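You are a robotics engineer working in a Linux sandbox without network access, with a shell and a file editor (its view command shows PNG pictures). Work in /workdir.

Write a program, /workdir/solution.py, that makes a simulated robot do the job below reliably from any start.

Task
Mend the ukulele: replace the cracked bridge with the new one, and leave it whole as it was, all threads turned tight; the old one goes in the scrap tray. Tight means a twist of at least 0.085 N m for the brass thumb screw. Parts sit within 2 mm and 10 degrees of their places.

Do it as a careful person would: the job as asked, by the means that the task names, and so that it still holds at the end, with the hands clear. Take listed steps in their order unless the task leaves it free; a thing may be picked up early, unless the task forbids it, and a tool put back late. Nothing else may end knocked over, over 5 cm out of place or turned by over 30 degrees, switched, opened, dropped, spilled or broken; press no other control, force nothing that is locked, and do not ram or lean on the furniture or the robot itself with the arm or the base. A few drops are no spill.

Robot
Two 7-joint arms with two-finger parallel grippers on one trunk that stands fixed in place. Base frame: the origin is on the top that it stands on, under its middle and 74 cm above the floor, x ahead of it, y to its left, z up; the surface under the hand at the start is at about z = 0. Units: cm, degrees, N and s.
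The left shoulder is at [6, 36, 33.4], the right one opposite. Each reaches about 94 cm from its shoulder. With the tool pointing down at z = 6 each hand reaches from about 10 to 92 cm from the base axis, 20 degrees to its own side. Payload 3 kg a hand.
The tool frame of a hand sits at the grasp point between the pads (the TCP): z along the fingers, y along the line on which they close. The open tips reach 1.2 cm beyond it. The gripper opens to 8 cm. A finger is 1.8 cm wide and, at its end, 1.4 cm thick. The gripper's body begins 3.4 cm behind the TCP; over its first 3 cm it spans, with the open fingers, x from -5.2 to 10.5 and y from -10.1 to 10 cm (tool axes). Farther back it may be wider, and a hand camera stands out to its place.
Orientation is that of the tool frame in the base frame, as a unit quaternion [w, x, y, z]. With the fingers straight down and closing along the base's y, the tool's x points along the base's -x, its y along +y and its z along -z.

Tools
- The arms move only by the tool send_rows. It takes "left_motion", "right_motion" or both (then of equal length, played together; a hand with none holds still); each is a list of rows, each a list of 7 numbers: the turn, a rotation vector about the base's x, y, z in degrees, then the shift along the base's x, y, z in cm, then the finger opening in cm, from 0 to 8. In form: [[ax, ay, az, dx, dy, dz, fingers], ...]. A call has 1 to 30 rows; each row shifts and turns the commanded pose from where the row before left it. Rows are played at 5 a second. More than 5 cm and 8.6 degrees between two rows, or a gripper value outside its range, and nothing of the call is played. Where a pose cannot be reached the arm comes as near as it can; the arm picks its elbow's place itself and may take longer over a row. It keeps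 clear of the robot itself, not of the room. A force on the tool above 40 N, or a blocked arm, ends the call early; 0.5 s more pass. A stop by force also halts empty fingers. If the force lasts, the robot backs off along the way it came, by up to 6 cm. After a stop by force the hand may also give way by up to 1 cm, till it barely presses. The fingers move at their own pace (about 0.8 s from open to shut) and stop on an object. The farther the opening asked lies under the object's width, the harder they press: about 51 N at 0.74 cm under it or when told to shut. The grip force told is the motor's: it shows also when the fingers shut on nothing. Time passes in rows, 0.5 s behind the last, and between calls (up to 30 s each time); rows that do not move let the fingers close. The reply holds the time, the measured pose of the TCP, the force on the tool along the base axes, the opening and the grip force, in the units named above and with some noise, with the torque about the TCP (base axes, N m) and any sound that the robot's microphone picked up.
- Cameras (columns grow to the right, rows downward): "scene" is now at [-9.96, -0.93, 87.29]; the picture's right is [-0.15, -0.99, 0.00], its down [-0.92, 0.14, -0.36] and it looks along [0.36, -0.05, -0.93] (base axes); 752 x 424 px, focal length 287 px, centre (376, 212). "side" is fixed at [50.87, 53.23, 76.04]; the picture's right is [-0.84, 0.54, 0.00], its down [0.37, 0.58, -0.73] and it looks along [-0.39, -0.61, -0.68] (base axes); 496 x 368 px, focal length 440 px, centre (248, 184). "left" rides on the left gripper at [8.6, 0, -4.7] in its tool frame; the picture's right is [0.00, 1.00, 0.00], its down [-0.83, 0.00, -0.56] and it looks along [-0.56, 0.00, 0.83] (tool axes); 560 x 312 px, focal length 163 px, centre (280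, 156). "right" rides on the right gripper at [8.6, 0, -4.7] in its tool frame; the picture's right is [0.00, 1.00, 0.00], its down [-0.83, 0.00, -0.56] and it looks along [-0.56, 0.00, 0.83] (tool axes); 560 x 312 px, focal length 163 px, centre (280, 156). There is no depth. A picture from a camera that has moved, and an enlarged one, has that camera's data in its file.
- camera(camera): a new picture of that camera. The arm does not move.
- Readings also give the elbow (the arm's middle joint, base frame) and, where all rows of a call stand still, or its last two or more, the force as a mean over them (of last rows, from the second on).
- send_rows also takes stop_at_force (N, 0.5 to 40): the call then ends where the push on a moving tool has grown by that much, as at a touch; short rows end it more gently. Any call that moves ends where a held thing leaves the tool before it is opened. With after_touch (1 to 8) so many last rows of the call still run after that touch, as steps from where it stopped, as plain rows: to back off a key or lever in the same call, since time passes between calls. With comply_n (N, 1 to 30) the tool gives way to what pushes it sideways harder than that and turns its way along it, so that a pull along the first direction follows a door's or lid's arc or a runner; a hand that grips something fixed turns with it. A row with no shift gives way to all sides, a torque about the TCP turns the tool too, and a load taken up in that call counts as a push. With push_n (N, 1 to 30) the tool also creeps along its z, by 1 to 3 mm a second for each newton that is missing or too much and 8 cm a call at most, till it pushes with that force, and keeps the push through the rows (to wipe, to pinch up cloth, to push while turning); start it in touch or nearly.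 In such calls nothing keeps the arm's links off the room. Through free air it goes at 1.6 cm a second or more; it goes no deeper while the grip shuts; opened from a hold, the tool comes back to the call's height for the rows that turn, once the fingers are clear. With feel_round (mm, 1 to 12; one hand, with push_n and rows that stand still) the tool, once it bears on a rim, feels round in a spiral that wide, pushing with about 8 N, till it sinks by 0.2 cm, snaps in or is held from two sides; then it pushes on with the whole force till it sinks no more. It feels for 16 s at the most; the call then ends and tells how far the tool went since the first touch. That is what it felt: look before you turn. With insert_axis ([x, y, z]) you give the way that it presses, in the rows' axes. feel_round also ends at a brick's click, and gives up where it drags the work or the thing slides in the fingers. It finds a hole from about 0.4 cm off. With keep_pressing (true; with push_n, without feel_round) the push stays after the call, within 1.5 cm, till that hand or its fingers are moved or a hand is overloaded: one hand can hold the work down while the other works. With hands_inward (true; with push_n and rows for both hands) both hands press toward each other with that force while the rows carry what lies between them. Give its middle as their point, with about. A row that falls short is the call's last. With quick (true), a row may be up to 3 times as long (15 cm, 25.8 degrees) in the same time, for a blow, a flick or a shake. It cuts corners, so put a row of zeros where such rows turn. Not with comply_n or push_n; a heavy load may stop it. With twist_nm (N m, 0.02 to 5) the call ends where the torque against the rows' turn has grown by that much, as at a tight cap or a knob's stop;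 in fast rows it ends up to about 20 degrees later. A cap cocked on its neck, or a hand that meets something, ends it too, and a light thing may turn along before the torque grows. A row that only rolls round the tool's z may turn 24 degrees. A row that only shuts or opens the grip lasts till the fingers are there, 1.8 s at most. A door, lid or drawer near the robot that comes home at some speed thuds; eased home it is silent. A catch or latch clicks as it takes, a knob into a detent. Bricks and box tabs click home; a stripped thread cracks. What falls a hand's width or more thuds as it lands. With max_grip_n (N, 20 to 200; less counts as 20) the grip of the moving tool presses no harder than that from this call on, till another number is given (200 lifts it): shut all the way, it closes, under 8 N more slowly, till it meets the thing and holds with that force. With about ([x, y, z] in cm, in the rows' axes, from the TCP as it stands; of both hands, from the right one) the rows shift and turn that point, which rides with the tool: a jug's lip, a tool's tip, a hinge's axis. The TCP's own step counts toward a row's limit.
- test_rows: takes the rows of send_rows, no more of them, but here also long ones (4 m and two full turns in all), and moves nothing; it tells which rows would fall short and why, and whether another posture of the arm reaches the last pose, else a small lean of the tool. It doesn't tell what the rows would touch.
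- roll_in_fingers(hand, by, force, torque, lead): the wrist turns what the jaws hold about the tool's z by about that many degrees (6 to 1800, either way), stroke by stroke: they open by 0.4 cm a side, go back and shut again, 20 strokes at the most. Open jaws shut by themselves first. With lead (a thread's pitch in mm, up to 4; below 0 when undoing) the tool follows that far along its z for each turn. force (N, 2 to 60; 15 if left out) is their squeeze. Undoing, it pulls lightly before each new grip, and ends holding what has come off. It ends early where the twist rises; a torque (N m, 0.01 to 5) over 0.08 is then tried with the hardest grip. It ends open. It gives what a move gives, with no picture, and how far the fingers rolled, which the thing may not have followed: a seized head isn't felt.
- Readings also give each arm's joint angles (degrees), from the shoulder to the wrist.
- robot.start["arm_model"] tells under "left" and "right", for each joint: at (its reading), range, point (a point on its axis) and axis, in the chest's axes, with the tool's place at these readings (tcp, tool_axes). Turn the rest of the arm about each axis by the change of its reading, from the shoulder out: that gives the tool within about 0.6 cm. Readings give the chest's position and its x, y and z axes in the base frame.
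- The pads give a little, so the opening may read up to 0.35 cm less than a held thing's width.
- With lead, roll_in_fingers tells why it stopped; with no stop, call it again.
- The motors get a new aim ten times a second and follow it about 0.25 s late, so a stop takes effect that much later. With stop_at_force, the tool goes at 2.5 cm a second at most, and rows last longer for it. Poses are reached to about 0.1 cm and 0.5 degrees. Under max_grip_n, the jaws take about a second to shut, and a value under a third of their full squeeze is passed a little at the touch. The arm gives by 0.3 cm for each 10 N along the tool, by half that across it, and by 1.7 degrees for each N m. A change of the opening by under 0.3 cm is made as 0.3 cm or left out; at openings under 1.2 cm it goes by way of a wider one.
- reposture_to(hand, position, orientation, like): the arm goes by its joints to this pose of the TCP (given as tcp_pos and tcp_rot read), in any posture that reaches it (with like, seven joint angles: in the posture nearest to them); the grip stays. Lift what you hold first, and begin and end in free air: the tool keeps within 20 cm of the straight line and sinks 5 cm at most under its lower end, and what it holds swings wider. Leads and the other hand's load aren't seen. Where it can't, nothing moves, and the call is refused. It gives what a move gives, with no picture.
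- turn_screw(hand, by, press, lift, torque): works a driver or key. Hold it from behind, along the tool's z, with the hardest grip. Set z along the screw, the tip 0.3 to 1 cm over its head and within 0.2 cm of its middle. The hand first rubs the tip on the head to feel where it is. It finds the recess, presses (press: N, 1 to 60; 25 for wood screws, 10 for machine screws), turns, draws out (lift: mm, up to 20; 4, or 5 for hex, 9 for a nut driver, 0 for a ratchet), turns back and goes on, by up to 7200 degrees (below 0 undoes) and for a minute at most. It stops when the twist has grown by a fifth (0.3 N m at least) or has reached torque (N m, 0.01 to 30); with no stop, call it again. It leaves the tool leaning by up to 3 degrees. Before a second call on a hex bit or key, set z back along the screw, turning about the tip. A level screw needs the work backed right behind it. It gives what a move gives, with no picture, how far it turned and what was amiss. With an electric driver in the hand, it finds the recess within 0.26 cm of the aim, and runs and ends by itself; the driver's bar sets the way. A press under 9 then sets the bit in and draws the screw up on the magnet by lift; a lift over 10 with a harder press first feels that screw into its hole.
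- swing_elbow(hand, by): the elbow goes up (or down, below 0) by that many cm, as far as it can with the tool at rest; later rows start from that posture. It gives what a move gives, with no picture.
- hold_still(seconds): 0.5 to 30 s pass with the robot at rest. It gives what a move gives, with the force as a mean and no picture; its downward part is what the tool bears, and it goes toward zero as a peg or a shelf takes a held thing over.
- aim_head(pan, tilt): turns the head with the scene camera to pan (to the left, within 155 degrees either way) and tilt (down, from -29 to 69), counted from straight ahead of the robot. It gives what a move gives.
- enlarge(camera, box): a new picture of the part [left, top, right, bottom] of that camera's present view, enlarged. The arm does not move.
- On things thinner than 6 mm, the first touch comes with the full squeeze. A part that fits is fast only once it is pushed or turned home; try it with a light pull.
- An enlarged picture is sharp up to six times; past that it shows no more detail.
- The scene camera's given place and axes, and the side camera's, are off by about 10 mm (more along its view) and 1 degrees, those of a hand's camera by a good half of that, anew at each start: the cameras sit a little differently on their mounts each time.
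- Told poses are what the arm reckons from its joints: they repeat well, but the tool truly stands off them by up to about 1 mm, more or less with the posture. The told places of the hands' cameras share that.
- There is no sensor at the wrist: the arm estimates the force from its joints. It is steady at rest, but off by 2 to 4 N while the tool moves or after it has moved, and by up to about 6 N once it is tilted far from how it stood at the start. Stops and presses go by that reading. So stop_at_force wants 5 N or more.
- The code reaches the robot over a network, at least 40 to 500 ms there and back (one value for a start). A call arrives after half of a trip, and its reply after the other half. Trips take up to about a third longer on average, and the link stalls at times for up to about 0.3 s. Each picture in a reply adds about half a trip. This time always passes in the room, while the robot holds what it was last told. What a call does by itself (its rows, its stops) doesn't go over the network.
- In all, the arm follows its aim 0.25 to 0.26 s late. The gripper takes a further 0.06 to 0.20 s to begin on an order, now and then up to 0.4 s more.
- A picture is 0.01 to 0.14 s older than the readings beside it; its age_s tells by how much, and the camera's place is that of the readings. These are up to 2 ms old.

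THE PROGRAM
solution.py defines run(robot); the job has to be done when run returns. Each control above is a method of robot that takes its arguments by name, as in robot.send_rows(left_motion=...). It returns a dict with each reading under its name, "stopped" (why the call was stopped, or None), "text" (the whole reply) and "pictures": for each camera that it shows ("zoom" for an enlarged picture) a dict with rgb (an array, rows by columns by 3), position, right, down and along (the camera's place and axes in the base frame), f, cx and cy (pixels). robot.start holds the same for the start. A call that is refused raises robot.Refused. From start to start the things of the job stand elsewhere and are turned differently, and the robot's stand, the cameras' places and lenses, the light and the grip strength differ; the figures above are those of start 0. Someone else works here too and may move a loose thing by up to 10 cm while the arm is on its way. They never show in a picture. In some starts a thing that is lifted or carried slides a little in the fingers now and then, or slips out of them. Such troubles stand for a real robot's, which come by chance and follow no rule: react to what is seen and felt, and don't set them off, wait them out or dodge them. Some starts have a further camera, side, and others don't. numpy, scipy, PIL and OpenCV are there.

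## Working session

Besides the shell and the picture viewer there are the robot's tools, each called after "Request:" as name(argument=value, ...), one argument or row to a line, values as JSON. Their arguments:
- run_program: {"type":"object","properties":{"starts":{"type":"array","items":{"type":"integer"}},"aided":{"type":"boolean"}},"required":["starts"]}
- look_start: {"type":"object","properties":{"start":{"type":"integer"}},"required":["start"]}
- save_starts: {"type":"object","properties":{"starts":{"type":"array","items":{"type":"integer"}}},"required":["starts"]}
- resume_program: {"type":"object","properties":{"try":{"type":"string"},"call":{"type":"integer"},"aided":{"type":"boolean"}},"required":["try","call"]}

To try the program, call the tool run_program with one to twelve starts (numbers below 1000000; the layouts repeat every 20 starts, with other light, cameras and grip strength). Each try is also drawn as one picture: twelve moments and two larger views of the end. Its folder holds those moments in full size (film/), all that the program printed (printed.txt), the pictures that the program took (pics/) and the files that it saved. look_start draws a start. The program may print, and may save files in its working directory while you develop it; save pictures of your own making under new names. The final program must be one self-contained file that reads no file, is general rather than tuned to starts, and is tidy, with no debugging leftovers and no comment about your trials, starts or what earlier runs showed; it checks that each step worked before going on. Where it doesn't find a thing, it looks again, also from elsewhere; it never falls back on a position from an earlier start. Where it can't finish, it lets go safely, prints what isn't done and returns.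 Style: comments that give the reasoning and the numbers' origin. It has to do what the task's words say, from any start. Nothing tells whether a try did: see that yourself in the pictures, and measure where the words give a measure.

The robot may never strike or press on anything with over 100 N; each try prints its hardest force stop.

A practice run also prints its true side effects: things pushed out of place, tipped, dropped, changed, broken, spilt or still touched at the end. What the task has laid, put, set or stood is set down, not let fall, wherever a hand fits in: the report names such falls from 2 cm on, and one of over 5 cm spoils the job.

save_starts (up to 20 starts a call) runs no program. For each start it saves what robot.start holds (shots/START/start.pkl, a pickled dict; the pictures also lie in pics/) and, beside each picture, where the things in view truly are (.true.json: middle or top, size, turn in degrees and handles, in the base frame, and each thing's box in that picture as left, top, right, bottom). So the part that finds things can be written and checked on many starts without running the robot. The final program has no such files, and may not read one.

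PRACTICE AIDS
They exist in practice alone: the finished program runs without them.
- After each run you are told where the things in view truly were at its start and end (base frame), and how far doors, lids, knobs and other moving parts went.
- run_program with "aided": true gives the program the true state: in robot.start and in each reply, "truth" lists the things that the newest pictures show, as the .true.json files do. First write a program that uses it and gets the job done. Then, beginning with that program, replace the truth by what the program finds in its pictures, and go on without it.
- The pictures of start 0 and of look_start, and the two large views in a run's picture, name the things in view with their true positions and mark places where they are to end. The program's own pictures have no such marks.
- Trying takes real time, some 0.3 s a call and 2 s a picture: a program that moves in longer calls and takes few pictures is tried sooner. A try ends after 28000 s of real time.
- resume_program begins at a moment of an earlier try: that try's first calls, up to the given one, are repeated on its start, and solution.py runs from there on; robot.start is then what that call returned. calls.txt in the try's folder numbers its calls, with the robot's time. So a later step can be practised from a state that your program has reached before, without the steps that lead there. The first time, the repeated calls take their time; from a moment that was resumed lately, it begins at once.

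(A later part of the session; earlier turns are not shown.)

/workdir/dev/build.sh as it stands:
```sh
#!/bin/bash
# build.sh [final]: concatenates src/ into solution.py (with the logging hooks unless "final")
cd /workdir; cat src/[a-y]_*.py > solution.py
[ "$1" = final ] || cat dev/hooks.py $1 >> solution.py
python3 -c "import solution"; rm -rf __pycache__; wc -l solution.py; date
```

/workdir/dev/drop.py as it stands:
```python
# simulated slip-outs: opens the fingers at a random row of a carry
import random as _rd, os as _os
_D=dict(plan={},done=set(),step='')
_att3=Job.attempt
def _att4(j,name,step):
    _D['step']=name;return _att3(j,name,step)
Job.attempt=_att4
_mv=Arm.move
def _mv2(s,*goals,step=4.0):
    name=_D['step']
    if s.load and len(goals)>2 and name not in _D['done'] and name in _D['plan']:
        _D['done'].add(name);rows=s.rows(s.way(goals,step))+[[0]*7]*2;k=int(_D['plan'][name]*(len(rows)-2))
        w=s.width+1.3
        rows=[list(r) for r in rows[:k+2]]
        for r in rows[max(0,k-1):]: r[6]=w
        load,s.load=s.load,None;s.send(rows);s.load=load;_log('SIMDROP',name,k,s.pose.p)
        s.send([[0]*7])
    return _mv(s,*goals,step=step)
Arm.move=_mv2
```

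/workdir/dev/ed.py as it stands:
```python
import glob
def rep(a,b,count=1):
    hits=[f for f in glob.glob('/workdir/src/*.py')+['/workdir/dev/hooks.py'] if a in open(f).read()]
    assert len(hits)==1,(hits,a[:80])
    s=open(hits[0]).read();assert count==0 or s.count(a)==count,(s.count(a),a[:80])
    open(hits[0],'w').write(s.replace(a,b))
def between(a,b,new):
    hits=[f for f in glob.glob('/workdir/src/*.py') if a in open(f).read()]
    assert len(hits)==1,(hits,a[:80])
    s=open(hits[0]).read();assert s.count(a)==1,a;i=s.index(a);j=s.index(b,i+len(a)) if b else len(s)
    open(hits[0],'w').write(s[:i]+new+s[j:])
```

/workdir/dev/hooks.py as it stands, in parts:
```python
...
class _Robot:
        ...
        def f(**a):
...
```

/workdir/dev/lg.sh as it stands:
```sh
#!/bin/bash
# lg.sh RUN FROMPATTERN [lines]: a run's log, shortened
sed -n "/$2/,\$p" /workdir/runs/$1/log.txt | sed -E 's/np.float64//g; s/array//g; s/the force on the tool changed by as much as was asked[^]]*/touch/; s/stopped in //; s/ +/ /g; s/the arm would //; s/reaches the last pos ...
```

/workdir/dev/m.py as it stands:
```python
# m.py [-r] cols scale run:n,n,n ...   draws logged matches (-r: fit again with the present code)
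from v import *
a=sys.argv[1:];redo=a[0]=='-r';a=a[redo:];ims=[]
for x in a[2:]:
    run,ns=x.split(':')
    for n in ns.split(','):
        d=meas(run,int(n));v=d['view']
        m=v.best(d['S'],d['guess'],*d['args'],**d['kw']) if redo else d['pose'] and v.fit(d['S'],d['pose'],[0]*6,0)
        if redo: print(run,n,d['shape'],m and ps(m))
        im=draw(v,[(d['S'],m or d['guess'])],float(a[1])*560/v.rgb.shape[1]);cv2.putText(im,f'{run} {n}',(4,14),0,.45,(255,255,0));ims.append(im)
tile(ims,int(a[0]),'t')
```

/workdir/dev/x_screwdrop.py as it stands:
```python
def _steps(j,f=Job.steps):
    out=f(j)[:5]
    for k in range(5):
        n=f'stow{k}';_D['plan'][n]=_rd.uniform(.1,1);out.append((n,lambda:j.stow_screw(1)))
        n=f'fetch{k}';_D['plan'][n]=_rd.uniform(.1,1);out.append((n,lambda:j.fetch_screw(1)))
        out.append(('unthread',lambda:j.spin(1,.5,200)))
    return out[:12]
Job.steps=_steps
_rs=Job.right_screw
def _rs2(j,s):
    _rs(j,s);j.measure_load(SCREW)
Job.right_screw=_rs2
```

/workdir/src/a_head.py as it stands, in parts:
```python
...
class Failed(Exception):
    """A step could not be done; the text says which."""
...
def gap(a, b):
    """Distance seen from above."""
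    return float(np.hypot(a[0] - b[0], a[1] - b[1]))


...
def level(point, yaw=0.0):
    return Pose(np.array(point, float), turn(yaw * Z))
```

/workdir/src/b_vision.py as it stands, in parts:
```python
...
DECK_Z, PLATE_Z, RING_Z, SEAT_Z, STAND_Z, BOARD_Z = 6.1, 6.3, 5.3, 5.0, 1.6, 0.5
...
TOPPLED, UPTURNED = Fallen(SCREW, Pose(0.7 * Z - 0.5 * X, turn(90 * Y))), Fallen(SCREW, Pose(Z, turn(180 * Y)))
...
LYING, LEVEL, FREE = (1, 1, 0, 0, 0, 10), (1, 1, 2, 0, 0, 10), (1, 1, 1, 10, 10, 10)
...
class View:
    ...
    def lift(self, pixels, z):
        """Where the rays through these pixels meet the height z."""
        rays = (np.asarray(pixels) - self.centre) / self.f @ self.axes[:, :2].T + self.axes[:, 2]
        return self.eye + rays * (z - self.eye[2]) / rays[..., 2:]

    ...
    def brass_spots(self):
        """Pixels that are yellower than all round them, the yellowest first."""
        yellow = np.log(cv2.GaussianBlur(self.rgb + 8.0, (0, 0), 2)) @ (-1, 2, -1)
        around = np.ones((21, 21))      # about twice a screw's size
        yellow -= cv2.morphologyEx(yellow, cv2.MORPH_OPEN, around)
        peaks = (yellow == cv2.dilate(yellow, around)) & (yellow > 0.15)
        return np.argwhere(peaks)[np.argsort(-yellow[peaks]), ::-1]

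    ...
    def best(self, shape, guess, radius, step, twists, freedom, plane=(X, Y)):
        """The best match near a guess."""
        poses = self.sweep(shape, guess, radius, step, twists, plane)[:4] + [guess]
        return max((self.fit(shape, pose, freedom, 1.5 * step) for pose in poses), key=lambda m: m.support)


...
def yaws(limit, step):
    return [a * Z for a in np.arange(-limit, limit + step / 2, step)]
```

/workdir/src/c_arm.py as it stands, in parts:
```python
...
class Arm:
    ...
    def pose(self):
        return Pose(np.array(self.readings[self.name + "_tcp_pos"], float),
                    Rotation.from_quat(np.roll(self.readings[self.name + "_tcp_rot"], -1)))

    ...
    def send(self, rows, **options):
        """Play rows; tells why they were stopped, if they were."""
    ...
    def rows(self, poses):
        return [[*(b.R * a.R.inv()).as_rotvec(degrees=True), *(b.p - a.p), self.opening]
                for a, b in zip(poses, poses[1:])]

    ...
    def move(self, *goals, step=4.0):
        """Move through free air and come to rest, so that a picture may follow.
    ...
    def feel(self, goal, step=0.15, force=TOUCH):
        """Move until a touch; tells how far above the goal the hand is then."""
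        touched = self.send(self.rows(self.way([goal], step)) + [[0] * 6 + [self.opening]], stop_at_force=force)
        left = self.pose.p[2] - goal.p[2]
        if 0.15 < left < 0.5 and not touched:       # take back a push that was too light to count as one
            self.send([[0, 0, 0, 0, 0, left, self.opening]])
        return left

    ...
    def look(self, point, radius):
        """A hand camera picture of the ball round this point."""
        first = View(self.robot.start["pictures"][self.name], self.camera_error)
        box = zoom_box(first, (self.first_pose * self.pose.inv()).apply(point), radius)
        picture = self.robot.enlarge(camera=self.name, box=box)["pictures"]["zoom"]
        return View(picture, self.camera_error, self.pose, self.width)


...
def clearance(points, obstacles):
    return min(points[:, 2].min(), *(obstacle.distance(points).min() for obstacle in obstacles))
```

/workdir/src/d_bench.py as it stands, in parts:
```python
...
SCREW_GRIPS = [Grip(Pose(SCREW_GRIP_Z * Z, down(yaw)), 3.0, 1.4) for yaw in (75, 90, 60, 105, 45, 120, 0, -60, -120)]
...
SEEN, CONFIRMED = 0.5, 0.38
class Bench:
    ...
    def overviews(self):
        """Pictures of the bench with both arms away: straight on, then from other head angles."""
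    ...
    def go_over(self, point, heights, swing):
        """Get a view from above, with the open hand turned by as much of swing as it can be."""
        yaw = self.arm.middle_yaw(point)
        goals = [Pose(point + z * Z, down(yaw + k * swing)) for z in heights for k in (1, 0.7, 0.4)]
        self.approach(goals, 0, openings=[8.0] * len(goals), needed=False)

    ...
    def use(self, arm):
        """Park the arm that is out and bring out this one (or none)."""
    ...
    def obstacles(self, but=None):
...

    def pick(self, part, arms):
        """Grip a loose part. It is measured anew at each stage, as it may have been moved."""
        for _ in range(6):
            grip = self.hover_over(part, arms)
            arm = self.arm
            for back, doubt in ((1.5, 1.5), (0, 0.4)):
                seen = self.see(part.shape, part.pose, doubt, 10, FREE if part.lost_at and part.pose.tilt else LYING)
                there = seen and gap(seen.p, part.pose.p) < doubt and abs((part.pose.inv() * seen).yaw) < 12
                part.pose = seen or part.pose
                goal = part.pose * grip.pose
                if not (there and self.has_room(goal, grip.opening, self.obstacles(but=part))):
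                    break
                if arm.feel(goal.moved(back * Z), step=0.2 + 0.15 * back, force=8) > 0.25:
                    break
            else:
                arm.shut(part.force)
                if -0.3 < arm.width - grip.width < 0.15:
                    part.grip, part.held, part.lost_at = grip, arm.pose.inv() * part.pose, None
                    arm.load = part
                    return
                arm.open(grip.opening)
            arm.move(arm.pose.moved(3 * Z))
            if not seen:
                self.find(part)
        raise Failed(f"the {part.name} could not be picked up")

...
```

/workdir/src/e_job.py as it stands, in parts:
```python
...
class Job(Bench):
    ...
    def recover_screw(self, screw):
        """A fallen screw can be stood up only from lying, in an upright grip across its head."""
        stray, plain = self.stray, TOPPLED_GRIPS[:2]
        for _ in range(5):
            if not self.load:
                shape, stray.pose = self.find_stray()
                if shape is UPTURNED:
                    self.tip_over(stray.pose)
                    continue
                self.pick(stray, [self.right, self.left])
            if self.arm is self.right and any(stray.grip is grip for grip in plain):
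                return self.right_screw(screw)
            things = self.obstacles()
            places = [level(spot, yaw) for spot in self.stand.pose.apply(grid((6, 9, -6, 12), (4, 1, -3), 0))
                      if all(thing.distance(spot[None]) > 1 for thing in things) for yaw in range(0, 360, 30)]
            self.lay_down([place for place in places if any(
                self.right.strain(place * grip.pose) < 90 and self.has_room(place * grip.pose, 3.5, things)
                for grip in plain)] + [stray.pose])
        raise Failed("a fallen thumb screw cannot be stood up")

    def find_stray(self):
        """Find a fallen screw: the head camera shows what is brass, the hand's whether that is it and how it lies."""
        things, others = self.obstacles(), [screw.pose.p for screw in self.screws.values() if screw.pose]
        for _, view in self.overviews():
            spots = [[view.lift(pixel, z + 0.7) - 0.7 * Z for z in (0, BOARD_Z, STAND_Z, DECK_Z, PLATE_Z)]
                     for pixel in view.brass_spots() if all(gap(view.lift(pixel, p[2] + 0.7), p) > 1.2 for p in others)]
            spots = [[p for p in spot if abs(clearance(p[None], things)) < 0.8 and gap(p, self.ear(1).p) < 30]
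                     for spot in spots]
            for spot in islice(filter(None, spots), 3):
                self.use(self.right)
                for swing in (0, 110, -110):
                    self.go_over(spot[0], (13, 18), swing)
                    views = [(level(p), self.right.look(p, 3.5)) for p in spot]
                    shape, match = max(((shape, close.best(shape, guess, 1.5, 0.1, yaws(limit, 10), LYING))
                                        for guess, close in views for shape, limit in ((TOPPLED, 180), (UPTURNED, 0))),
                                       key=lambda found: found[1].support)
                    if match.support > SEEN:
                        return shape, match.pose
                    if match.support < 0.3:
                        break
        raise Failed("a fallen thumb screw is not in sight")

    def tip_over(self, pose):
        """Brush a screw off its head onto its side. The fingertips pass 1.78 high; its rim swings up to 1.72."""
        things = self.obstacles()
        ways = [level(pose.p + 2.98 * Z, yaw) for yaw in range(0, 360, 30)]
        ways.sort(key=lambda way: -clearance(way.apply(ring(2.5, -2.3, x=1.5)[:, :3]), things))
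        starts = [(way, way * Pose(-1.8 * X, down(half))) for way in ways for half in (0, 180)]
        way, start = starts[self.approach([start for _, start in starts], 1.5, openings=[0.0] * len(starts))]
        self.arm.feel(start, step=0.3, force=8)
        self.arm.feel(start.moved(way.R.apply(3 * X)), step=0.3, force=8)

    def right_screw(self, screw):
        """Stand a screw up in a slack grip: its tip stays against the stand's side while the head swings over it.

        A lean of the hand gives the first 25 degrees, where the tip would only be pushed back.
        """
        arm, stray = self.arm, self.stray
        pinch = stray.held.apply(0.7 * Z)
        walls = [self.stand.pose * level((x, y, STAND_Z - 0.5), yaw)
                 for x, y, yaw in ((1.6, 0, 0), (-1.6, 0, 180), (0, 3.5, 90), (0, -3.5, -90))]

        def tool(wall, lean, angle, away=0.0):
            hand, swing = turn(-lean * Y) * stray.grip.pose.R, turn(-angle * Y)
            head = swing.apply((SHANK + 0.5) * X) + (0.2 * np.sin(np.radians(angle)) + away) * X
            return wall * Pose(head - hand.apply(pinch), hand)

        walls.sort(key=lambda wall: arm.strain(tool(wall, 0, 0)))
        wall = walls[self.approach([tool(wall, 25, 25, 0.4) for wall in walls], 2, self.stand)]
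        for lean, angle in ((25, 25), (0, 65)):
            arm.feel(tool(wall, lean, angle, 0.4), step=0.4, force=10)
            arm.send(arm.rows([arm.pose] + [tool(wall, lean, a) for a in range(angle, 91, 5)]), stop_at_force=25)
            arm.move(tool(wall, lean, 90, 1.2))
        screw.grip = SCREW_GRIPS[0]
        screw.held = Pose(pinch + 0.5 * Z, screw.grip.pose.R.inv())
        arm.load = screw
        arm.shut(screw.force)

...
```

```bash
cd /workdir; dev/build.sh "dev/drop.py dev/x_screwdrop.py"
```

```text
1632 solution.py
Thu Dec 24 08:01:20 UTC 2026
```

Request:
run_program(
  starts=[120,121,123,124,125,129,131,132],
  aided=true,
)

```text
start 120: the program ran to its end; ended at 1281 s after 604 calls; force stops 0; side effects: none; picture: runs/033_start120/film.png
truly, at the start (base frame, cm): new bridge middle [32.1, 17.3, 0.8], turned -45.0 degrees; cover plate middle [22.0, -2.0, 6.6], turned -90.0 degrees; brass thumb screw middle [22.0, 5.3, 6.2], turned -90.0 degrees; brass thumb screw middle [22.0, -9.3, 6.2], turned -90.0 degrees; cracked bridge middle [22.0, -2.0, 5.8], turned -90.0 degrees; scrap tray top [14.0, -25.5, 0.4], turned 90.0 degrees; resonator leaflet middle [50.5, -17.6, 13.3], turned -95.0 degrees; polish bottle middle [27.5, -53.5, 4.1], turned -90.0 degrees; resonator ukulele middle [22.0, -17.7, 3.9], turned -90.0 degrees
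truly, at the end (base frame, cm): new bridge middle [32.1, 17.3, 0.8], turned -45.0 degrees; cover plate middle [22.0, -2.0, 6.6], turned -90.0 degrees; brass thumb screw middle [22.6, 9.3, 1.3], turned -158.0 degrees; brass thumb screw middle [22.0, -9.3, 6.2], turned -90.0 degrees; cracked bridge middle [22.0, -2.0, 5.8], turned -90.0 degrees; scrap tray top [14.0, -25.5, 0.4], turned 90.0 degrees
Could not stow0: the thumb screw has slipped out of the fingers
Could not fetch0: the thumb screw has slipped out of the fingers
Could not fetch0: no hand can get at the fallen thumb screw
Could not fetch0: no hand can get at the fallen thumb screw
Could not fetch0: a fallen thumb screw cannot be stood up
Not done: fetch0; unthread; stow1; fetch1; unthread; stow2

start 121: the program ran to its end; ended at 787 s after 451 calls; force stops 0; side effects: none; picture: runs/033_start121/film.png
truly, at the start (base frame, cm): new bridge middle [42.0, 22.9, 0.8], turned -127.0 degrees; cover plate middle [32.0, -2.0, 6.6], turned -90.0 degrees; brass thumb screw middle [32.0, 5.3, 6.2], turned -90.0 degrees; brass thumb screw middle [32.0, -9.3, 6.2], turned -90.0 degrees; cracked bridge middle [32.0, -2.0, 5.8], turned -90.0 degrees; scrap tray top [24.0, -25.5, 0.4], turned 90.0 degrees; resonator leaflet middle [60.8, -18.1, 13.3], turned -88.0 degrees; polish bottle middle [37.5, -53.5, 4.1], turned -90.0 degrees; black screw coil middle [42.5, 39.0, 0.6], turned -90.0 degrees; scrap tray middle [24.0, -25.5, 1.1], turned -90.0 degrees; resonator ukulele middle [32.0, -17.7, 3.9], turned -90.0 degrees; oil vial middle [31.0, -54.5, 3.0], turned -90.0 degrees; pickup leaflet middle [62.9, 50.0, 13.3], turned -90.0 degrees; duster middle [53.9, -64.3, 2.5],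 its own corners [[55.1, -54.6, 0.1], [50.9, -63.3, 0.1], [53.8, -70.9, 0.1], [52.7, -60.4, 4.2]], 16% lying open; open nickel cover middle [43.0, 50.0, 0.9], turned -90.0 degrees; blue wax tin middle [32.5, -62.0, 1.5], turned -90.0 degrees
truly, at the end (base frame, cm): new bridge middle [42.0, 22.9, 0.8], turned -127.0 degrees; cover plate middle [32.0, -2.1, 6.6], turned -90.0 degrees; brass thumb screw middle [42.4, 34.2, 0.7], turned 71.0 degrees; brass thumb screw middle [32.0, -9.4, 6.2], turned -90.0 degrees; cracked bridge middle [32.0, -2.1, 5.8], turned -90.0 degrees; scrap tray top [24.0, -25.5, 0.4], turned 90.0 degrees
Could not stow0: the thumb screw has slipped out of the fingers
Could not stow0: the fallen thumb screw could not be picked up
Could not stow0: the fallen thumb screw could not be picked up
Could not stow0: the fallen thumb screw could not be picked up
Not done: stow0; fetch0; unthread; stow1; fetch1; unthread; stow2

start 123: the program ran to its end; ended at 279 s after 122 calls; force stops 0; side effects: none; picture: runs/033_start123/film.png
truly, at the start (base frame, cm): new bridge middle [27.7, 20.9, 0.8], turned 159.0 degrees; cover plate middle [22.0, 3.0, 6.6], turned -90.0 degrees; brass thumb screw middle [22.0, 10.3, 6.2], turned -90.0 degrees; brass thumb screw middle [22.0, -4.3, 6.2], turned -90.0 degrees; scrap tray top [14.0, -20.5, 0.4], turned 90.0 degrees; resonator leaflet middle [46.0, 6.8, 13.3], turned -95.0 degrees; pickup leaflet middle [52.9, 55.0, 13.3], turned -90.0 degrees; black screw coil middle [32.5, 44.0, 0.6], turned -90.0 degrees; resonator ukulele middle [22.0, -12.7, 3.9], turned -90.0 degrees
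truly, at the end (base frame, cm): new bridge middle [27.7, 20.9, 0.8], turned 159.0 degrees; cover plate middle [22.1, 3.0, 6.6], turned -90.0 degrees; brass thumb screw middle [35.9, 23.4, 1.1], turned 58.0 degrees; brass thumb screw middle [22.1, -4.3, 6.2], turned -90.0 degrees; scrap tray top [14.0, -20.5, 0.4], turned 90.0 degrees
Could not stow0: the thumb screw has slipped out of the fingers
Could not stow0: the right hand cannot get to [38. 23.  3.]
Could not stow0: the right hand cannot get to [38. 23.  3.]
Could not stow0: the right hand cannot get to [38. 23.  3.]
Not done: stow0; fetch0; unthread; stow1; fetch1; unthread; stow2

start 124: the program ran to its end; ended at 329 s after 143 calls; force stops 0; side effects: none; picture: runs/033_start124/film.png
truly, at the start (base frame, cm): new bridge middle [33.8, 16.3, 0.8], turned -15.0 degrees; cover plate middle [32.0, -2.0, 6.6], turned -90.0 degrees; brass thumb screw middle [32.0, 5.3, 6.2], turned -90.0 degrees; brass thumb screw middle [32.0, -9.3, 6.2], turned -90.0 degrees; cracked bridge middle [32.0, -2.0, 5.8], turned -90.0 degrees; scrap tray top [24.0, -25.5, 0.4], turned 90.0 degrees; resonator leaflet middle [53.8, -2.1, 13.3], turned -88.0 degrees; resonator ukulele middle [32.0, -17.7, 3.9], turned -90.0 degrees; scrap tray middle [24.0, -25.5, 1.1], turned -90.0 degrees; polish bottle middle [37.5, -53.5, 4.1], turned -90.0 degrees; black screw coil middle [42.5, 39.0, 0.6], turned -90.0 degrees; oil vial middle [31.0, -54.5, 3.0], turned -90.0 degrees; pickup leaflet middle [62.9, 50.0, 13.3], turned -90.0 degrees
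truly, at the end (base frame, cm): new bridge middle [33.8, 16.3, 0.8], turned -15.0 degrees; cover plate middle [32.0, -2.0, 6.6], turned -90.0 degrees; brass thumb screw middle [37.6, 13.1, 0.7], turned -135.0 degrees; brass thumb screw middle [32.0, -9.3, 6.2], turned -90.0 degrees; cracked bridge middle [32.0, -2.0, 5.8], turned -90.0 degrees; scrap tray top [24.0, -25.5, 0.4], turned 90.0 degrees
Could not stow0: the thumb screw has slipped out of the fingers
Could not stow0: no hand can get at the fallen thumb screw
Could not stow0: no hand can get at the fallen thumb screw
Could not stow0: no hand can get at the fallen thumb screw
Not done: stow0; fetch0; unthread; stow1; fetch1; unthread; stow2

start 125: the program ran to its end; ended at 1571 s after 1476 calls; force stops 0; side effects: none; picture: runs/033_start125/film.png
truly, at the start (base frame, cm): new bridge middle [35.9, 13.6, 0.8], turned -12.0 degrees; cover plate middle [22.0, -2.0, 6.6], turned -90.0 degrees; brass thumb screw middle [22.0, 5.3, 6.2], turned -90.0 degrees; brass thumb screw middle [22.0, -9.3, 6.2], turned -90.0 degrees; cracked bridge middle [22.0, -2.0, 5.8], turned -90.0 degrees; scrap tray top [14.0, -25.5, 0.4], turned 90.0 degrees; resonator leaflet middle [45.0, -17.3, 13.3], turned -87.0 degrees; duster middle [43.9, -64.3, 2.5], its own corners [[45.1, -54.6, 0.1], [40.9, -63.3, 0.1], [43.8, -70.9, 0.1], [42.7, -60.4, 4.2]], 16% lying open; polish bottle middle [27.5, -53.5, 4.1], turned -90.0 degrees; pickup leaflet middle [52.9, 50.0, 13.3], turned -90.0 degrees
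truly, at the end (base frame, cm): new bridge middle [35.9, 13.6, 0.8], turned -12.0 degrees; cover plate middle [22.0, -2.0, 6.6], turned -90.0 degrees; brass thumb screw middle [21.8, 9.0, 1.3], turned 166.0 degrees; brass thumb screw middle [22.0, -9.3, 6.2], turned -90.0 degrees; cracked bridge middle [22.0, -2.0, 5.8], turned -90.0 degrees; scrap tray top [14.0, -25.5, 0.4], turned 90.0 degrees
Could not stow0: the thumb screw has slipped out of the fingers
Could not stow0: the fallen thumb screw could not be picked up
Could not stow0: the fallen thumb screw could not be picked up
Could not fetch0: the thumb screw has slipped out of the fingers
Could not stow1: the thumb screw has slipped out of the fingers
Could not fetch1: the thumb screw has slipped out of the fingers
Could not fetch1: a fallen thumb screw is not in sight
Could not fetch1: no hand can get at the fallen thumb screw
Could not fetch1: no hand can get at the fallen thumb screw
Not done: fetch1; unthread; stow2

start 129: the program ran to its end; ended at 378 s after 284 calls; force stops 0; side effects: none; picture: runs/033_start129/film.png
truly, at the start (base frame, cm): new bridge middle [29.3, 23.1, 0.8], turned -155.0 degrees; cover plate middle [27.0, -2.0, 6.6], turned -90.0 degrees; brass thumb screw middle [27.0, 5.3, 6.2], turned -90.0 degrees; brass thumb screw middle [27.0, -9.3, 6.2], turned -90.0 degrees; cracked bridge middle [27.0, -2.0, 5.8], turned -90.0 degrees; scrap tray top [19.0, -25.5, 0.4], turned 90.0 degrees; resonator leaflet middle [54.8, 0.1, 13.3], turned -83.0 degrees; polish bottle middle [32.5, -53.5, 4.1], turned -90.0 degrees; duster middle [48.9, -64.3, 2.5], its own corners [[50.1, -54.6, 0.1], [45.9, -63.3, 0.1], [48.8, -70.9, 0.1], [47.7, -60.4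, 4.2]], 16% lying open; pickup leaflet middle [57.9, 50.0, 13.3], turned -90.0 degrees
truly, at the end (base frame, cm): new bridge middle [29.3, 23.1, 0.8], turned -155.0 degrees; cover plate middle [27.1, -2.0, 6.6], turned -90.0 degrees; brass thumb screw middle [24.7, 11.4, 0.7], turned -165.0 degrees; brass thumb screw middle [27.1, -9.3, 6.2], turned -90.0 degrees; cracked bridge middle [27.1, -2.0, 5.8], turned -90.0 degrees; scrap tray top [19.0, -25.5, 0.4], turned 90.0 degrees
Could not stow0: the thumb screw has slipped out of the fingers
Could not stow0: the fallen thumb screw is not where it was
Could not stow0: the fallen thumb screw is not where it was
Could not stow0: the fallen thumb screw is not where it was
Not done: stow0; fetch0; unthread; stow1; fetch1; unthread; stow2

start 131: the program ran to its end; ended at 766 s after 356 calls; force stops 0; side effects: none; picture: runs/033_start131/film.png
truly, at the start (base frame, cm): new bridge middle [42.0, 17.2, 0.8], turned 131.0 degrees; cover plate middle [27.0, 3.0, 6.6], turned -90.0 degrees; brass thumb screw middle [27.0, 10.3, 6.2], turned -90.0 degrees; brass thumb screw middle [27.0, -4.3, 6.2], turned -90.0 degrees; cracked bridge middle [27.0, 3.0, 5.8], turned -90.0 degrees; scrap tray top [19.0, -20.5, 0.4], turned 90.0 degrees; resonator leaflet middle [48.3, -10.5, 13.3], turned -92.0 degrees; black screw coil middle [37.5, 44.0, 0.6], turned -90.0 degrees; pickup leaflet middle [57.8, 55.0, 13.3], turned -90.0 degrees
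truly, at the end (base frame, cm): new bridge middle [42.0, 17.2, 0.8], turned 131.0 degrees; cover plate middle [27.0, 3.1, 6.6], turned -90.0 degrees; brass thumb screw middle [13.8, 27.3, 0.7], turned 149.0 degrees; brass thumb screw middle [27.0, -4.2, 6.2], turned -90.0 degrees; cracked bridge middle [27.0, 3.1, 5.8], turned -90.0 degrees; scrap tray top [19.0, -20.5, 0.4], turned 90.0 degrees
Could not stow0: the thumb screw has slipped out of the fingers
Could not stow0: a thumb screw does not go into its hole
Could not stow0: a thumb screw does not go into its hole
Could not stow0: a thumb screw does not go into its hole
Not done: stow0; fetch0; unthread; stow1; fetch1; unthread; stow2

start 132: the program ran to its end; ended at 718 s after 449 calls; force stops 0; side effects: none; picture: runs/033_start132/film.png
truly, at the start (base frame, cm): new bridge middle [33.4, 22.4, 0.8], turned -15.0 degrees; cover plate middle [27.0, 3.0, 6.6], turned -90.0 degrees; brass thumb screw middle [27.0, 10.3, 6.2], turned -90.0 degrees; brass thumb screw middle [27.0, -4.3, 6.2], turned -90.0 degrees; cracked bridge middle [27.0, 3.0, 5.8], turned -90.0 degrees; scrap tray top [19.0, -20.5, 0.4], turned 90.0 degrees; resonator leaflet middle [51.2, -3.3, 13.3], turned -89.0 degrees; pickup leaflet middle [57.9, 55.0, 13.3], turned -90.0 degrees; black screw coil middle [37.5, 44.0, 0.6], turned -90.0 degrees; open nickel cover middle [38.0, 55.0, 0.9], turned -90.0 degrees
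truly, at the end (base frame, cm): new bridge middle [33.4, 22.4, 0.8], turned -15.0 degrees; cover plate middle [27.0, 3.0, 6.6], turned -90.0 degrees; brass thumb screw middle [36.4, 40.2, 0.7], turned -142.0 degrees; brass thumb screw middle [27.0, -4.3, 6.2], turned -90.0 degrees; cracked bridge middle [26.9, 3.0, 5.8], turned -90.0 degrees; scrap tray top [19.0, -20.5, 0.4], turned 90.0 degrees
Could not stow0: the thumb screw has slipped out of the fingers
Could not stow0: a fallen thumb screw is not in sight
Could not stow0: a fallen thumb screw is not in sight
Could not stow0: the fallen thumb screw is not where it was
Not done: stow0; fetch0; unthread; stow1; fetch1; unthread; stow2
```

```bash
cd /workdir && dev/build.sh > /dev/null; f() { echo "=== $1"; dev/lg.sh 033_start$1 "SIMDROP" 900 | grep -v "HEAD\|UPTURNED.*s0.[0-4]\|line_up\|HOLE\|thread\|short\|slipped" | grep -v "TOPPLED r 1.5.*s0.[0-3]" | cut -c1-135 | sed -n "$2p"; }; f 121 1,20; f 129 1,18; f 131 1,22
```

```text
=== 121
223#80 SIMDROP stow0 3 [25.84 18.43 13.05]
229#84 approach (0, 'right', ([31.99, 5.1 , 13.27]), ([90., 0., 0., 0.]), [61, 10, -3, 140, 1, 30, -33])
234#88 ! REFUSED reposture_to it found no way there; nothing moved
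249#97 approach (0, 'right', ([23.7 , -0.4 , 19.08]), ([109., -0., -0., 0.]), [63, -12, 1, 156, 0, 36, -45])
254#101 approach (0, 'right', ([ 30.86, -11.14, 19.16]), ([90., 0., -0., -0.]), [50, -20, -6, 164, -4, 36, -42])
254#103 m059_UPTURNED r 1.5 ly [31.97 -9.36 6.1 ] y-0.0 t0.0 s0.50 ([32.0, -9.4, 6.2], -90.0, 0)
254#103 m061_UPTURNED r 1.5 ly [31.97 -9.47 6.3 ] y0.0 t0.0 s0.51 ([32.0, -9.4, 6.2], -90.0, 0)
262#105 approach (0, 'right', ([ 32. , -11.25, 10.8 ]), ([90., 0., 0., -0.]), [51, -2, -7, 164, 0, 19, -46])
286#118 approach (0, 'right', ([23.56, 0.2 , 19.15]), ([109., -0., -0., 0.]), [62, -11, 2, 154, 0, 36, -45])
291#122 approach (0, 'right', ([ 26.42, -12.02, 19.1 ]), ([95., 0., 0., 0.]), [54, -28, -5, 170, -4, 37, -42])
296#126 approach (0, 'right', ([ 30.91, -11.21, 19.07]), ([90., -0., 0., -0.]), [51, -20, -7, 164, -4, 36, -42])
296#128 m072_UPTURNED r 1.5 ly [31.96 -9.39 6.1 ] y-0.0 t0.0 s0.54 ([32.0, -9.4, 6.2], -90.0, 0)
296#128 m074_UPTURNED r 1.5 ly [31.96 -9.5 6.3 ] y0.0 t0.0 s0.53 ([32.0, -9.4, 6.2], -90.0, 0)
304#130 approach (0, 'right', ([ 31.98, -11.18, 10.62]), ([90., -0., 0., -0.]), [52, -2, -8, 163, -1, 18, -46])
327#143 approach (0, 'right', ([23.72, 0.24, 19.03]), ([109., -0., 0., 0.]), [62, -10, 2, 154, 1, 36, -46])
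332#147 approach (0, 'right', ([ 26.41, -13.91, 19.1 ]), ([92., -0., -0., 0.]), [52, -31, -6, 172, -5, 39, -42])
337#151 approach (0, 'right', ([ 26.33, -12.16, 19.17]), ([94., 0., 0., 0.]), [54, -28, -5, 170, -4, 37, -42])
358#164 approach (0, 'right', ([23.66, -0.07, 19.08]), ([109., -0., 0., 0.]), [62, -11, 2, 155, 1, 36, -46])
364#168 approach (0, 'right', ([ 29.35, -14.62, 19.11]), ([87., 0., -0., -0.]), [49, -27, -7, 170, -6, 37, -41])
368#172 approach (0, 'right', ([ 26.33, -12.16, 19.11]), ([94., -0., 0., 0.]), [54, -28, -5, 170, -4, 38, -42])
=== 129
222#80 SIMDROP stow0 3 [21.12 18.57 12.96]
227#84 approach (0, 'right', ([27.08, 5.21, 13.35]), ([100., 0., 0., 0.]), [59, 7, 4, 145, 0, 29, -37])
252#139 approach (None, 'right', ([32.01, -2.73, 44.2 ]), ([52., 0., -0., 0.]), [50, -25, 2, 128, 1, 77, -1])
263#142 approach (0, 'right', ([24.48, 11.83, 13.02]), ([114., -0., 0., 0.]), [59, 14, 9, 135, -4, 32, -42])
263#144 m056_TOPPLED r 1.5 ly [24.54 11.93 0. ] y105.1 t0.0 s0.77 ([24.7, 11.4, 0.7], -165.0, 90)
263#144 m058_TOPPLED r 1.5 ly [24.67 11.71 0.5 ] y104.7 t0.0 s0.72 ([24.7, 11.4, 0.7], -165.0, 90)
263#144 == pick fallen thumb screw cpu50
270#146 approach (8, 'right', ([24.55, 12. , 6.54]), ([105., -12., -4., -0.]), [67, 26, 3, 126, -14, 39, -24])
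270#147 m060_TOPPLED r 1.5 ly [24.58 11.94 0. ] y104.4 t0.0 s0.80 ([24.7, 11.4, 0.7], -165.0, 90)
273#149 m061_TOPPLED r 0.4 ly [24.58 11.92 0. ] y104.3 t0.0 s0.29 ([24.7, 11.4, 0.7], -165.0, 90)
275#150 == find fallen thumb screw cpu50
275#150 XXXX Failed('the fallen thumb screw is not where it was') ['stow_screw', 'take_screw', 'recover_screw', 'pick', 'find']
300#204 approach (None, 'right', ([32. , -2.77, 44.25]), ([52., 0., 0., -0.]), [50, -25, 2, 128, 1, 77, -1])
310#207 approach (0, 'right', ([24.45, 11.89, 12.97]), ([114., 0., -0., -0.]), [59, 14, 9, 135, -5, 31, -42])
310#209 m065_TOPPLED r 1.5 ly [24.57 11.94 0. ] y105.1 t0.0 s0.78 ([24.7, 11.4, 0.7], -165.0, 90)
310#209 m067_TOPPLED r 1.5 ly [24.69 11.71 0.5 ] y104.9 t0.0 s0.63 ([24.7, 11.4, 0.7], -165.0, 90)
310#209 == pick fallen thumb screw cpu55
317#211 approach (8, 'right', ([24.56, 11.84, 6.61]), ([105., -12., -3., 0.]), [67, 25, 3, 126, -13, 39, -24])
=== 131
227#80 SIMDROP stow0 5 [21. 23.51 7.98]
232#84 approach (0, 'right', ([26.87, 10.33, 13.2 ]), ([88., 0., 0., -0.]), [66, 13, 0, 136, 0, 31, -23])
253#96 approach (0, 'right', ([21.72, 22.33, 13. ]), ([120., 0., -0., 0.]), [64, 26, 11, 116, -8, 39, -40])
253#98 m056_TOPPLED r 1.5 ly [21.01 21.8 1.6 ] y-86.5 t0.0 s0.66 ([21.0, 22.3, 2.3], 4.0, 90)
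253#98 == pick fallen thumb screw cpu53
260#100 approach (0, 'right', ([21.05, 21.81, 8.08]), ([93., -0., 0., 0.]), [69, 31, 6, 116, -6, 34, -14])
260#101 m058_TOPPLED r 1.5 ly [21.01 21.82 1.6 ] y-86.3 t0.0 s0.82 ([21.0, 22.3, 2.3], 4.0, 90)
263#103 m059_TOPPLED r 0.4 ly [21.01 21.77 1.6 ] y-86.3 t0.0 s0.87 ([21.0, 22.3, 2.3], 4.0, 90)
268#105 shut (([21.02, 21.82, 3.03]), 1.28, 19.9)
271#107 approach (0, 'right', ([21.06, 16.42, 4.43]), ([ 90., -25., -0., 0.]), [72, 38, 4, 106, -10, 60, -8])
284#114 shut (([21.08, 16.77, 3.52]), 1.28, 24.2)
284#115 m060_SCREW r 1.0 free [21.06 16.49 2.11] y14.8 t17.4 s0.48 ([21.1, 16.5, 2.1], 75.0, 18)
284#115 measure_load (([0.29, 0.02, 1.41]), ([ 0.09, -17.1 , 0.03]))
287#117 approach (0, 'right', ([21.05, 23.48, 7.95]), ([90., -0., -0., 0.]), [69, 33, 7, 113, -7, 35, -10])
287#118 m061_STAND r 1.4 ly [20.95 21.52 0. ] y0.2 t0.0 s0.74
290#120 m062_SCREW r 1.0 free [20.91 23.26 3.56] y14.9 t17.7 s0.85 ([21.0, 23.2, 3.5], 75.0, 18)
290#120 measure_load (([0.28, 0.03, 1.41]), ([ -0.05, -17.1 , -0.9 ]))
292#122 ! send_rows ["right hand out of reach, approached as far as the arm can: row 3 (row 3: meet the robot's body; "] [20.95, 23.98,
293#123 ! send_rows ["right hand out of reach, approached as far as the arm can: row 1 (row 1: meet the robot's body; "] [20.95, 23.98,
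295#125 ! send_rows ["right hand out of reach, approached as far as the arm can: row 1 (row 1: meet the robot's body; "] [20.97, 23.97,
296#126 ! send_rows ["right hand out of reach, approached as far as the arm can: row 1 (row 1: meet the robot's body; "] [20.97, 23.97,
297#127 ! send_rows ["right hand out of reach, approached as far as the arm can: row 1 (row 1: meet the robot's body; "] [20.97, 23.97,
```

```bash
cd /workdir && for r in 121 125 132; do echo == $r; grep -n -B9 -m1 "could not be picked\|not where it was" runs/033_start$r/log.txt | sed -E 's/array//g; s/ +/ /g' | cut -c1-150; done; grep -B12 -m1 "cannot be stood" runs/033_start120/log.txt | sed -E 's/array//g; s/ +/ /g' | cut -c1-150
```

```text
== 121
155-439#216 approach (0, 'right', ([42.45, 34.11, 6.91]), ([160., 0., 0., 0.]), [54, 69, 17, 50, -18, 64, -92])
156-439#217 m114_TOPPLED r 1.5 ly [42.27 34.19 0.5 ] y160.5 t0.0 s0.62 ([42.4, 34.2, 0.7], 71.0, 90)
157-442#219 m115_TOPPLED r 0.4 ly [42.45 34.15 0.5 ] y160.4 t0.0 s0.60 ([42.4, 34.2, 0.7], 71.0, 90)
158-450#224 approach (0, 'right', ([42.47, 34.13, 6.87]), ([160., 0., 0., 0.]), [55, 68, 15, 50, -15, 63, -93])
159-450#225 m116_TOPPLED r 1.5 ly [42.3 34.21 0.5 ] y160.4 t0.0 s0.60 ([42.4, 34.2, 0.7], 71.0, 90)
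160-453#227 m117_TOPPLED r 0.4 ly [42.46 34.13 0.5 ] y160.8 t0.0 s0.57 ([42.4, 34.2, 0.7], 71.0, 90)
161-460#232 approach (0, 'right', ([42.42, 34.13, 6.92]), ([161., 0., 0., 0.]), [55, 68, 15, 50, -16, 63, -93])
162-460#233 m118_TOPPLED r 1.5 ly [42.29 34.21 0.5 ] y160.9 t0.0 s0.64 ([42.4, 34.2, 0.7], 71.0, 90)
163-463#235 m119_TOPPLED r 0.4 ly [42.48 34.13 0.5 ] y160.8 t0.0 s0.60 ([42.4, 34.2, 0.7], 71.0, 90)
164:468#238 XXXX Failed('the fallen thumb screw could not be picked up') ['stow_screw', 'take_screw', 'recover_screw', 'pick']
== 125
141-295#166 ! send_rows ['stopped in row 3 (right hand): the force on the tool changed by as much as was asked; the commanded pose now l'] [13.16, 16.
142-299#169 approach (2, 'right', ([13.13, 16.86, 6.58]), ([-14., 3., 12., -0.]), [76, 25, 5, 130, 23, 26, 74])
143-299#170 m070_TOPPLED r 1.5 ly [13.28 17.3 0. ] y74.2 t0.0 s0.69 ([13.2, 16.8, 0.7], 166.0, 90)
144-302#172 m071_TOPPLED r 0.4 ly [13.21 17.32 0. ] y76.0 t0.0 s0.76 ([13.2, 16.8, 0.7], 166.0, 90)
145-304#173 ! send_rows ['stopped in row 4 (right hand): the force on the tool changed by as much as was asked; the commanded pose now l'] [13.16, 16.
146-307#176 approach (2, 'right', ([13.1 , 16.76, 6.5 ]), ([-14., 3., 12., -0.]), [75, 25, 6, 130, 22, 26, 74])
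147-307#177 m072_TOPPLED r 1.5 ly [13.28 17.3 0. ] y74.3 t0.0 s0.71 ([13.2, 16.8, 0.7], 166.0, 90)
148-310#179 m073_TOPPLED r 0.4 ly [13.24 17.34 0. ] y76.1 t0.0 s0.75 ([13.2, 16.8, 0.7], 166.0, 90)
149-312#180 ! send_rows ['stopped in row 3 (right hand): the force on the tool changed by as much as was asked; the commanded pose now l'] [13.13, 16.
150:313#181 XXXX Failed('the fallen thumb screw could not be picked up') ['stow_screw', 'take_screw', 'recover_screw', 'pick']
== 132
415-695#436 short: short: row 22, 23, 24, 25 (row 22: joint 2, 4 at its end (1 is at the shoulder); short by 3.0 cm and 0.0 degrees; another postur
416-695#437 short: short: row 5, 8, 11, 15 (row 5: joint 2, 4 at its end (1 is at the shoulder); short by 0.6 cm and 8.0 degrees; another posture o
417-695#438 short: short: row 12, 13 (row 12: joint 2, 4 at its end (1 is at the shoulder); short by 0.7 cm and 3.0 degrees; another posture of the
418-695#439 short: short: row 14, 15, 16, 17 (row 14: joint 2, 4 at its end (1 is at the shoulder); short by 3.5 cm and 0.0 degrees; another postur
419-695#440 short: short: row 14, 15, 16, 17 (row 14: joint 2, 4 at its end (1 is at the shoulder); short by 3.5 cm and 0.0 degrees; another postur
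420-695#441 short: short: row 22, 23, 24, 25 (row 22: joint 2, 4 at its end (1 is at the shoulder); short by 3.0 cm and 0.0 degrees; another postur
421-706#443 approach (8, 'right', ([ 23.59, -19.19, 12.78]), ([ 1., -0., 12., -0.]), [-23, -82, 85, 170, 80, 94, -14])
422-706#444 m250_TOPPLED r 1.5 ly [ 22.87 -21.69 6.1 ] y-178.7 t0.0 s0.20
423-708#445 == find fallen thumb screw cpu161
424:708#445 XXXX Failed('the fallen thumb screw is not where it was') ['stow_screw', 'take_screw', 'recover_screw', 'pick', 'find']
1232#586 m359_UPTURNED r 1.5 ly [20.36 9.09 6.3 ] y0.0 t0.0 s0.21 ([22.6, 9.3, 1.3], -158.0, 90)
1243#588 approach (0, 'right', ([ 21.21, -11.02, 19.11]), ([103., 0., -0., -0.]), [58, -33, 2, 174, 1, 39, -45])
1243#590 m360_TOPPLED r 1.5 ly [22.02 -9.25 6.1 ] y103.4 t0.0 s0.38 ([22.0, -9.3, 6.2], -90.0, 0)
1243#590 m361_UPTURNED r 1.5 ly [22.02 -9.26 6.1 ] y-0.0 t0.0 s0.46 ([22.0, -9.3, 6.2], -90.0, 0)
1243#590 m362_TOPPLED r 1.5 ly [22.03 -9.38 6.3 ] y103.7 t0.0 s0.34 ([22.0, -9.3, 6.2], -90.0, 0)
1243#590 m363_UPTURNED r 1.5 ly [22.04 -9.37 6.3 ] y0.0 t0.0 s0.50 ([22.0, -9.3, 6.2], -90.0, 0)
1252#592 approach (0, 'right', ([ 21.27, -11.02, 19.13]), ([214., -0., -0., 0.]), [76, -34, -22, 173, -19, 41, -142])
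1252#594 m364_TOPPLED r 1.5 ly [22.19 -9.21 6.1 ] y47.6 t0.0 s0.25 ([22.0, -9.3, 6.2], -90.0, 0)
1252#594 m365_UPTURNED r 1.5 ly [22.03 -9.31 6.1 ] y-0.0 t0.0 s0.48 ([22.0, -9.3, 6.2], -90.0, 0)
1252#594 m366_TOPPLED r 1.5 ly [22.29 -9.35 6.3 ] y-48.1 t0.0 s0.25 ([22.0, -9.3, 6.2], -90.0, 0)
1252#594 m367_UPTURNED r 1.5 ly [22.1 -9.28 6.3 ] y0.0 t0.0 s0.58 ([22.0, -9.3, 6.2], -90.0, 0)
1263#596 approach (0, 'right', ([ 23.66, -10.26, 10.83]), ([150., -0., -0., -0.]), [67, -9, -13, 172, -7, 17, -90])
1269#598 XXXX Failed('a fallen thumb screw cannot be stood up') ['fetch_screw', 'take_screw', 'recover_screw']
```

```bash
cd /workdir/dev && python3 m.py -r 3 0.9 033_start129:60,61 033_start131:59
```

```text
033_start129 60 TOPPLED [24.582 11.941  0.   ] yaw 104.4 tilt 0.0 sup 0.80
033_start129 61 TOPPLED [24.579 11.918  0.   ] yaw 104.3 tilt 0.0 sup 0.29
033_start131 59 TOPPLED [21.007 21.774  1.6  ] yaw -86.3 tilt 0.0 sup 0.87
```

View /workdir/pics/t.png

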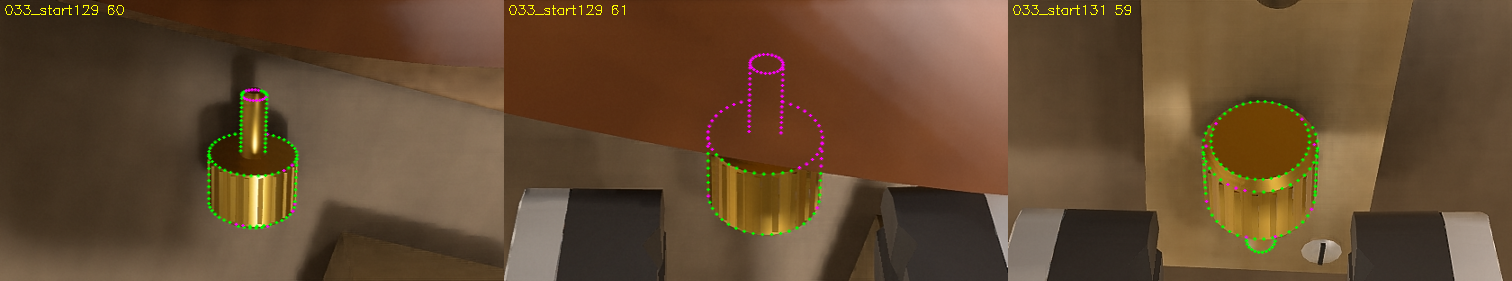

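```bash
cd /workdir/dev && cat > e1.py <<'EOF'
from ed import *
between('''    def find_stray(self):''','''    def tip_over(self, pose):''','''    def find_stray(self):
        """Find a fallen screw: the head camera shows what is brass, the hand's whether that is it and how it lies."""
        things, others = self.obstacles(), [screw.pose.p for screw in self.screws.values() if screw.pose]

        def on_ground(point, doubt):
            return abs(clearance(point[None], things)) < doubt and gap(point, self.stand.pose.p) < 25

        for _, view in self.overviews():
            spots = [[view.lift(pixel, z + 0.7) - 0.7 * Z for z in (0, BOARD_Z, STAND_Z, PLATE_Z)]
                     for pixel in view.brass_spots() if all(gap(view.lift(pixel, p[2] + 0.7), p) > 1.2 for p in others)]
            for spot in islice(filter(None, ([p for p in spot if on_ground(p, 0.8)] for spot in spots)), 3):
                self.use(self.right)
                for swing in (0, 110, -110):
                    self.go_over(spot[0], (13, 18), swing)
                    found = [(shape, close.best(shape, level(p), 1.5, 0.1, yaws(limit, 10), LYING))
                             for p, close in ((p, self.right.look(p, 3.5)) for p in spot)
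                             for shape, limit in ((TOPPLED, 180), (UPTURNED, 0))]
                    found = [(shape, m) for shape, m in found if m.support > 0.3 and on_ground(m.pose.p, 0.3)]
                    if not found:
                        break
                    shape, match = max(found, key=lambda f: f[1].support)
                    if match.support > SEEN:
                        return shape, match.pose
        raise Failed("a fallen thumb screw is not in sight")

''')
rep('''    def pick(self, part, arms):''','''    def pick(self, part, arms, last_look=1.5):''')
rep('''in ((1.5, 1.5), (0, 0.4)):''','''in ((last_look, 1.5), (0, 0.4)):''')
rep('''self.pick(stray, [self.right, self.left])''','''self.pick(stray, [self.right, self.left], last_look=4.5)       # lower down, the ukulele may hide it''')
between('''        for lean, angle in ((25, 25), (0, 65)):''','''        screw.grip = SCREW_GRIPS[0]''','''        for lean, first, last in ((25, 25, 90), (0, 65, 105)):      # past upright, as the pads let it slide by 4 mm
            arm.feel(tool(wall, lean, first, 0.4), step=0.4, force=10)
            arc = [tool(wall, lean, angle) for angle in range(first, last + 1, 5)]
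            arm.send(arm.rows([arm.pose, *arc]), stop_at_force=25)
            arm.move(tool(wall, lean, 90, 1.2))
''')
EOF
python3 e1.py && cd .. && dev/build.sh "dev/drop.py dev/x_screwdrop.py"
```

```text
1636 solution.py
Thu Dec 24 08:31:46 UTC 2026
```

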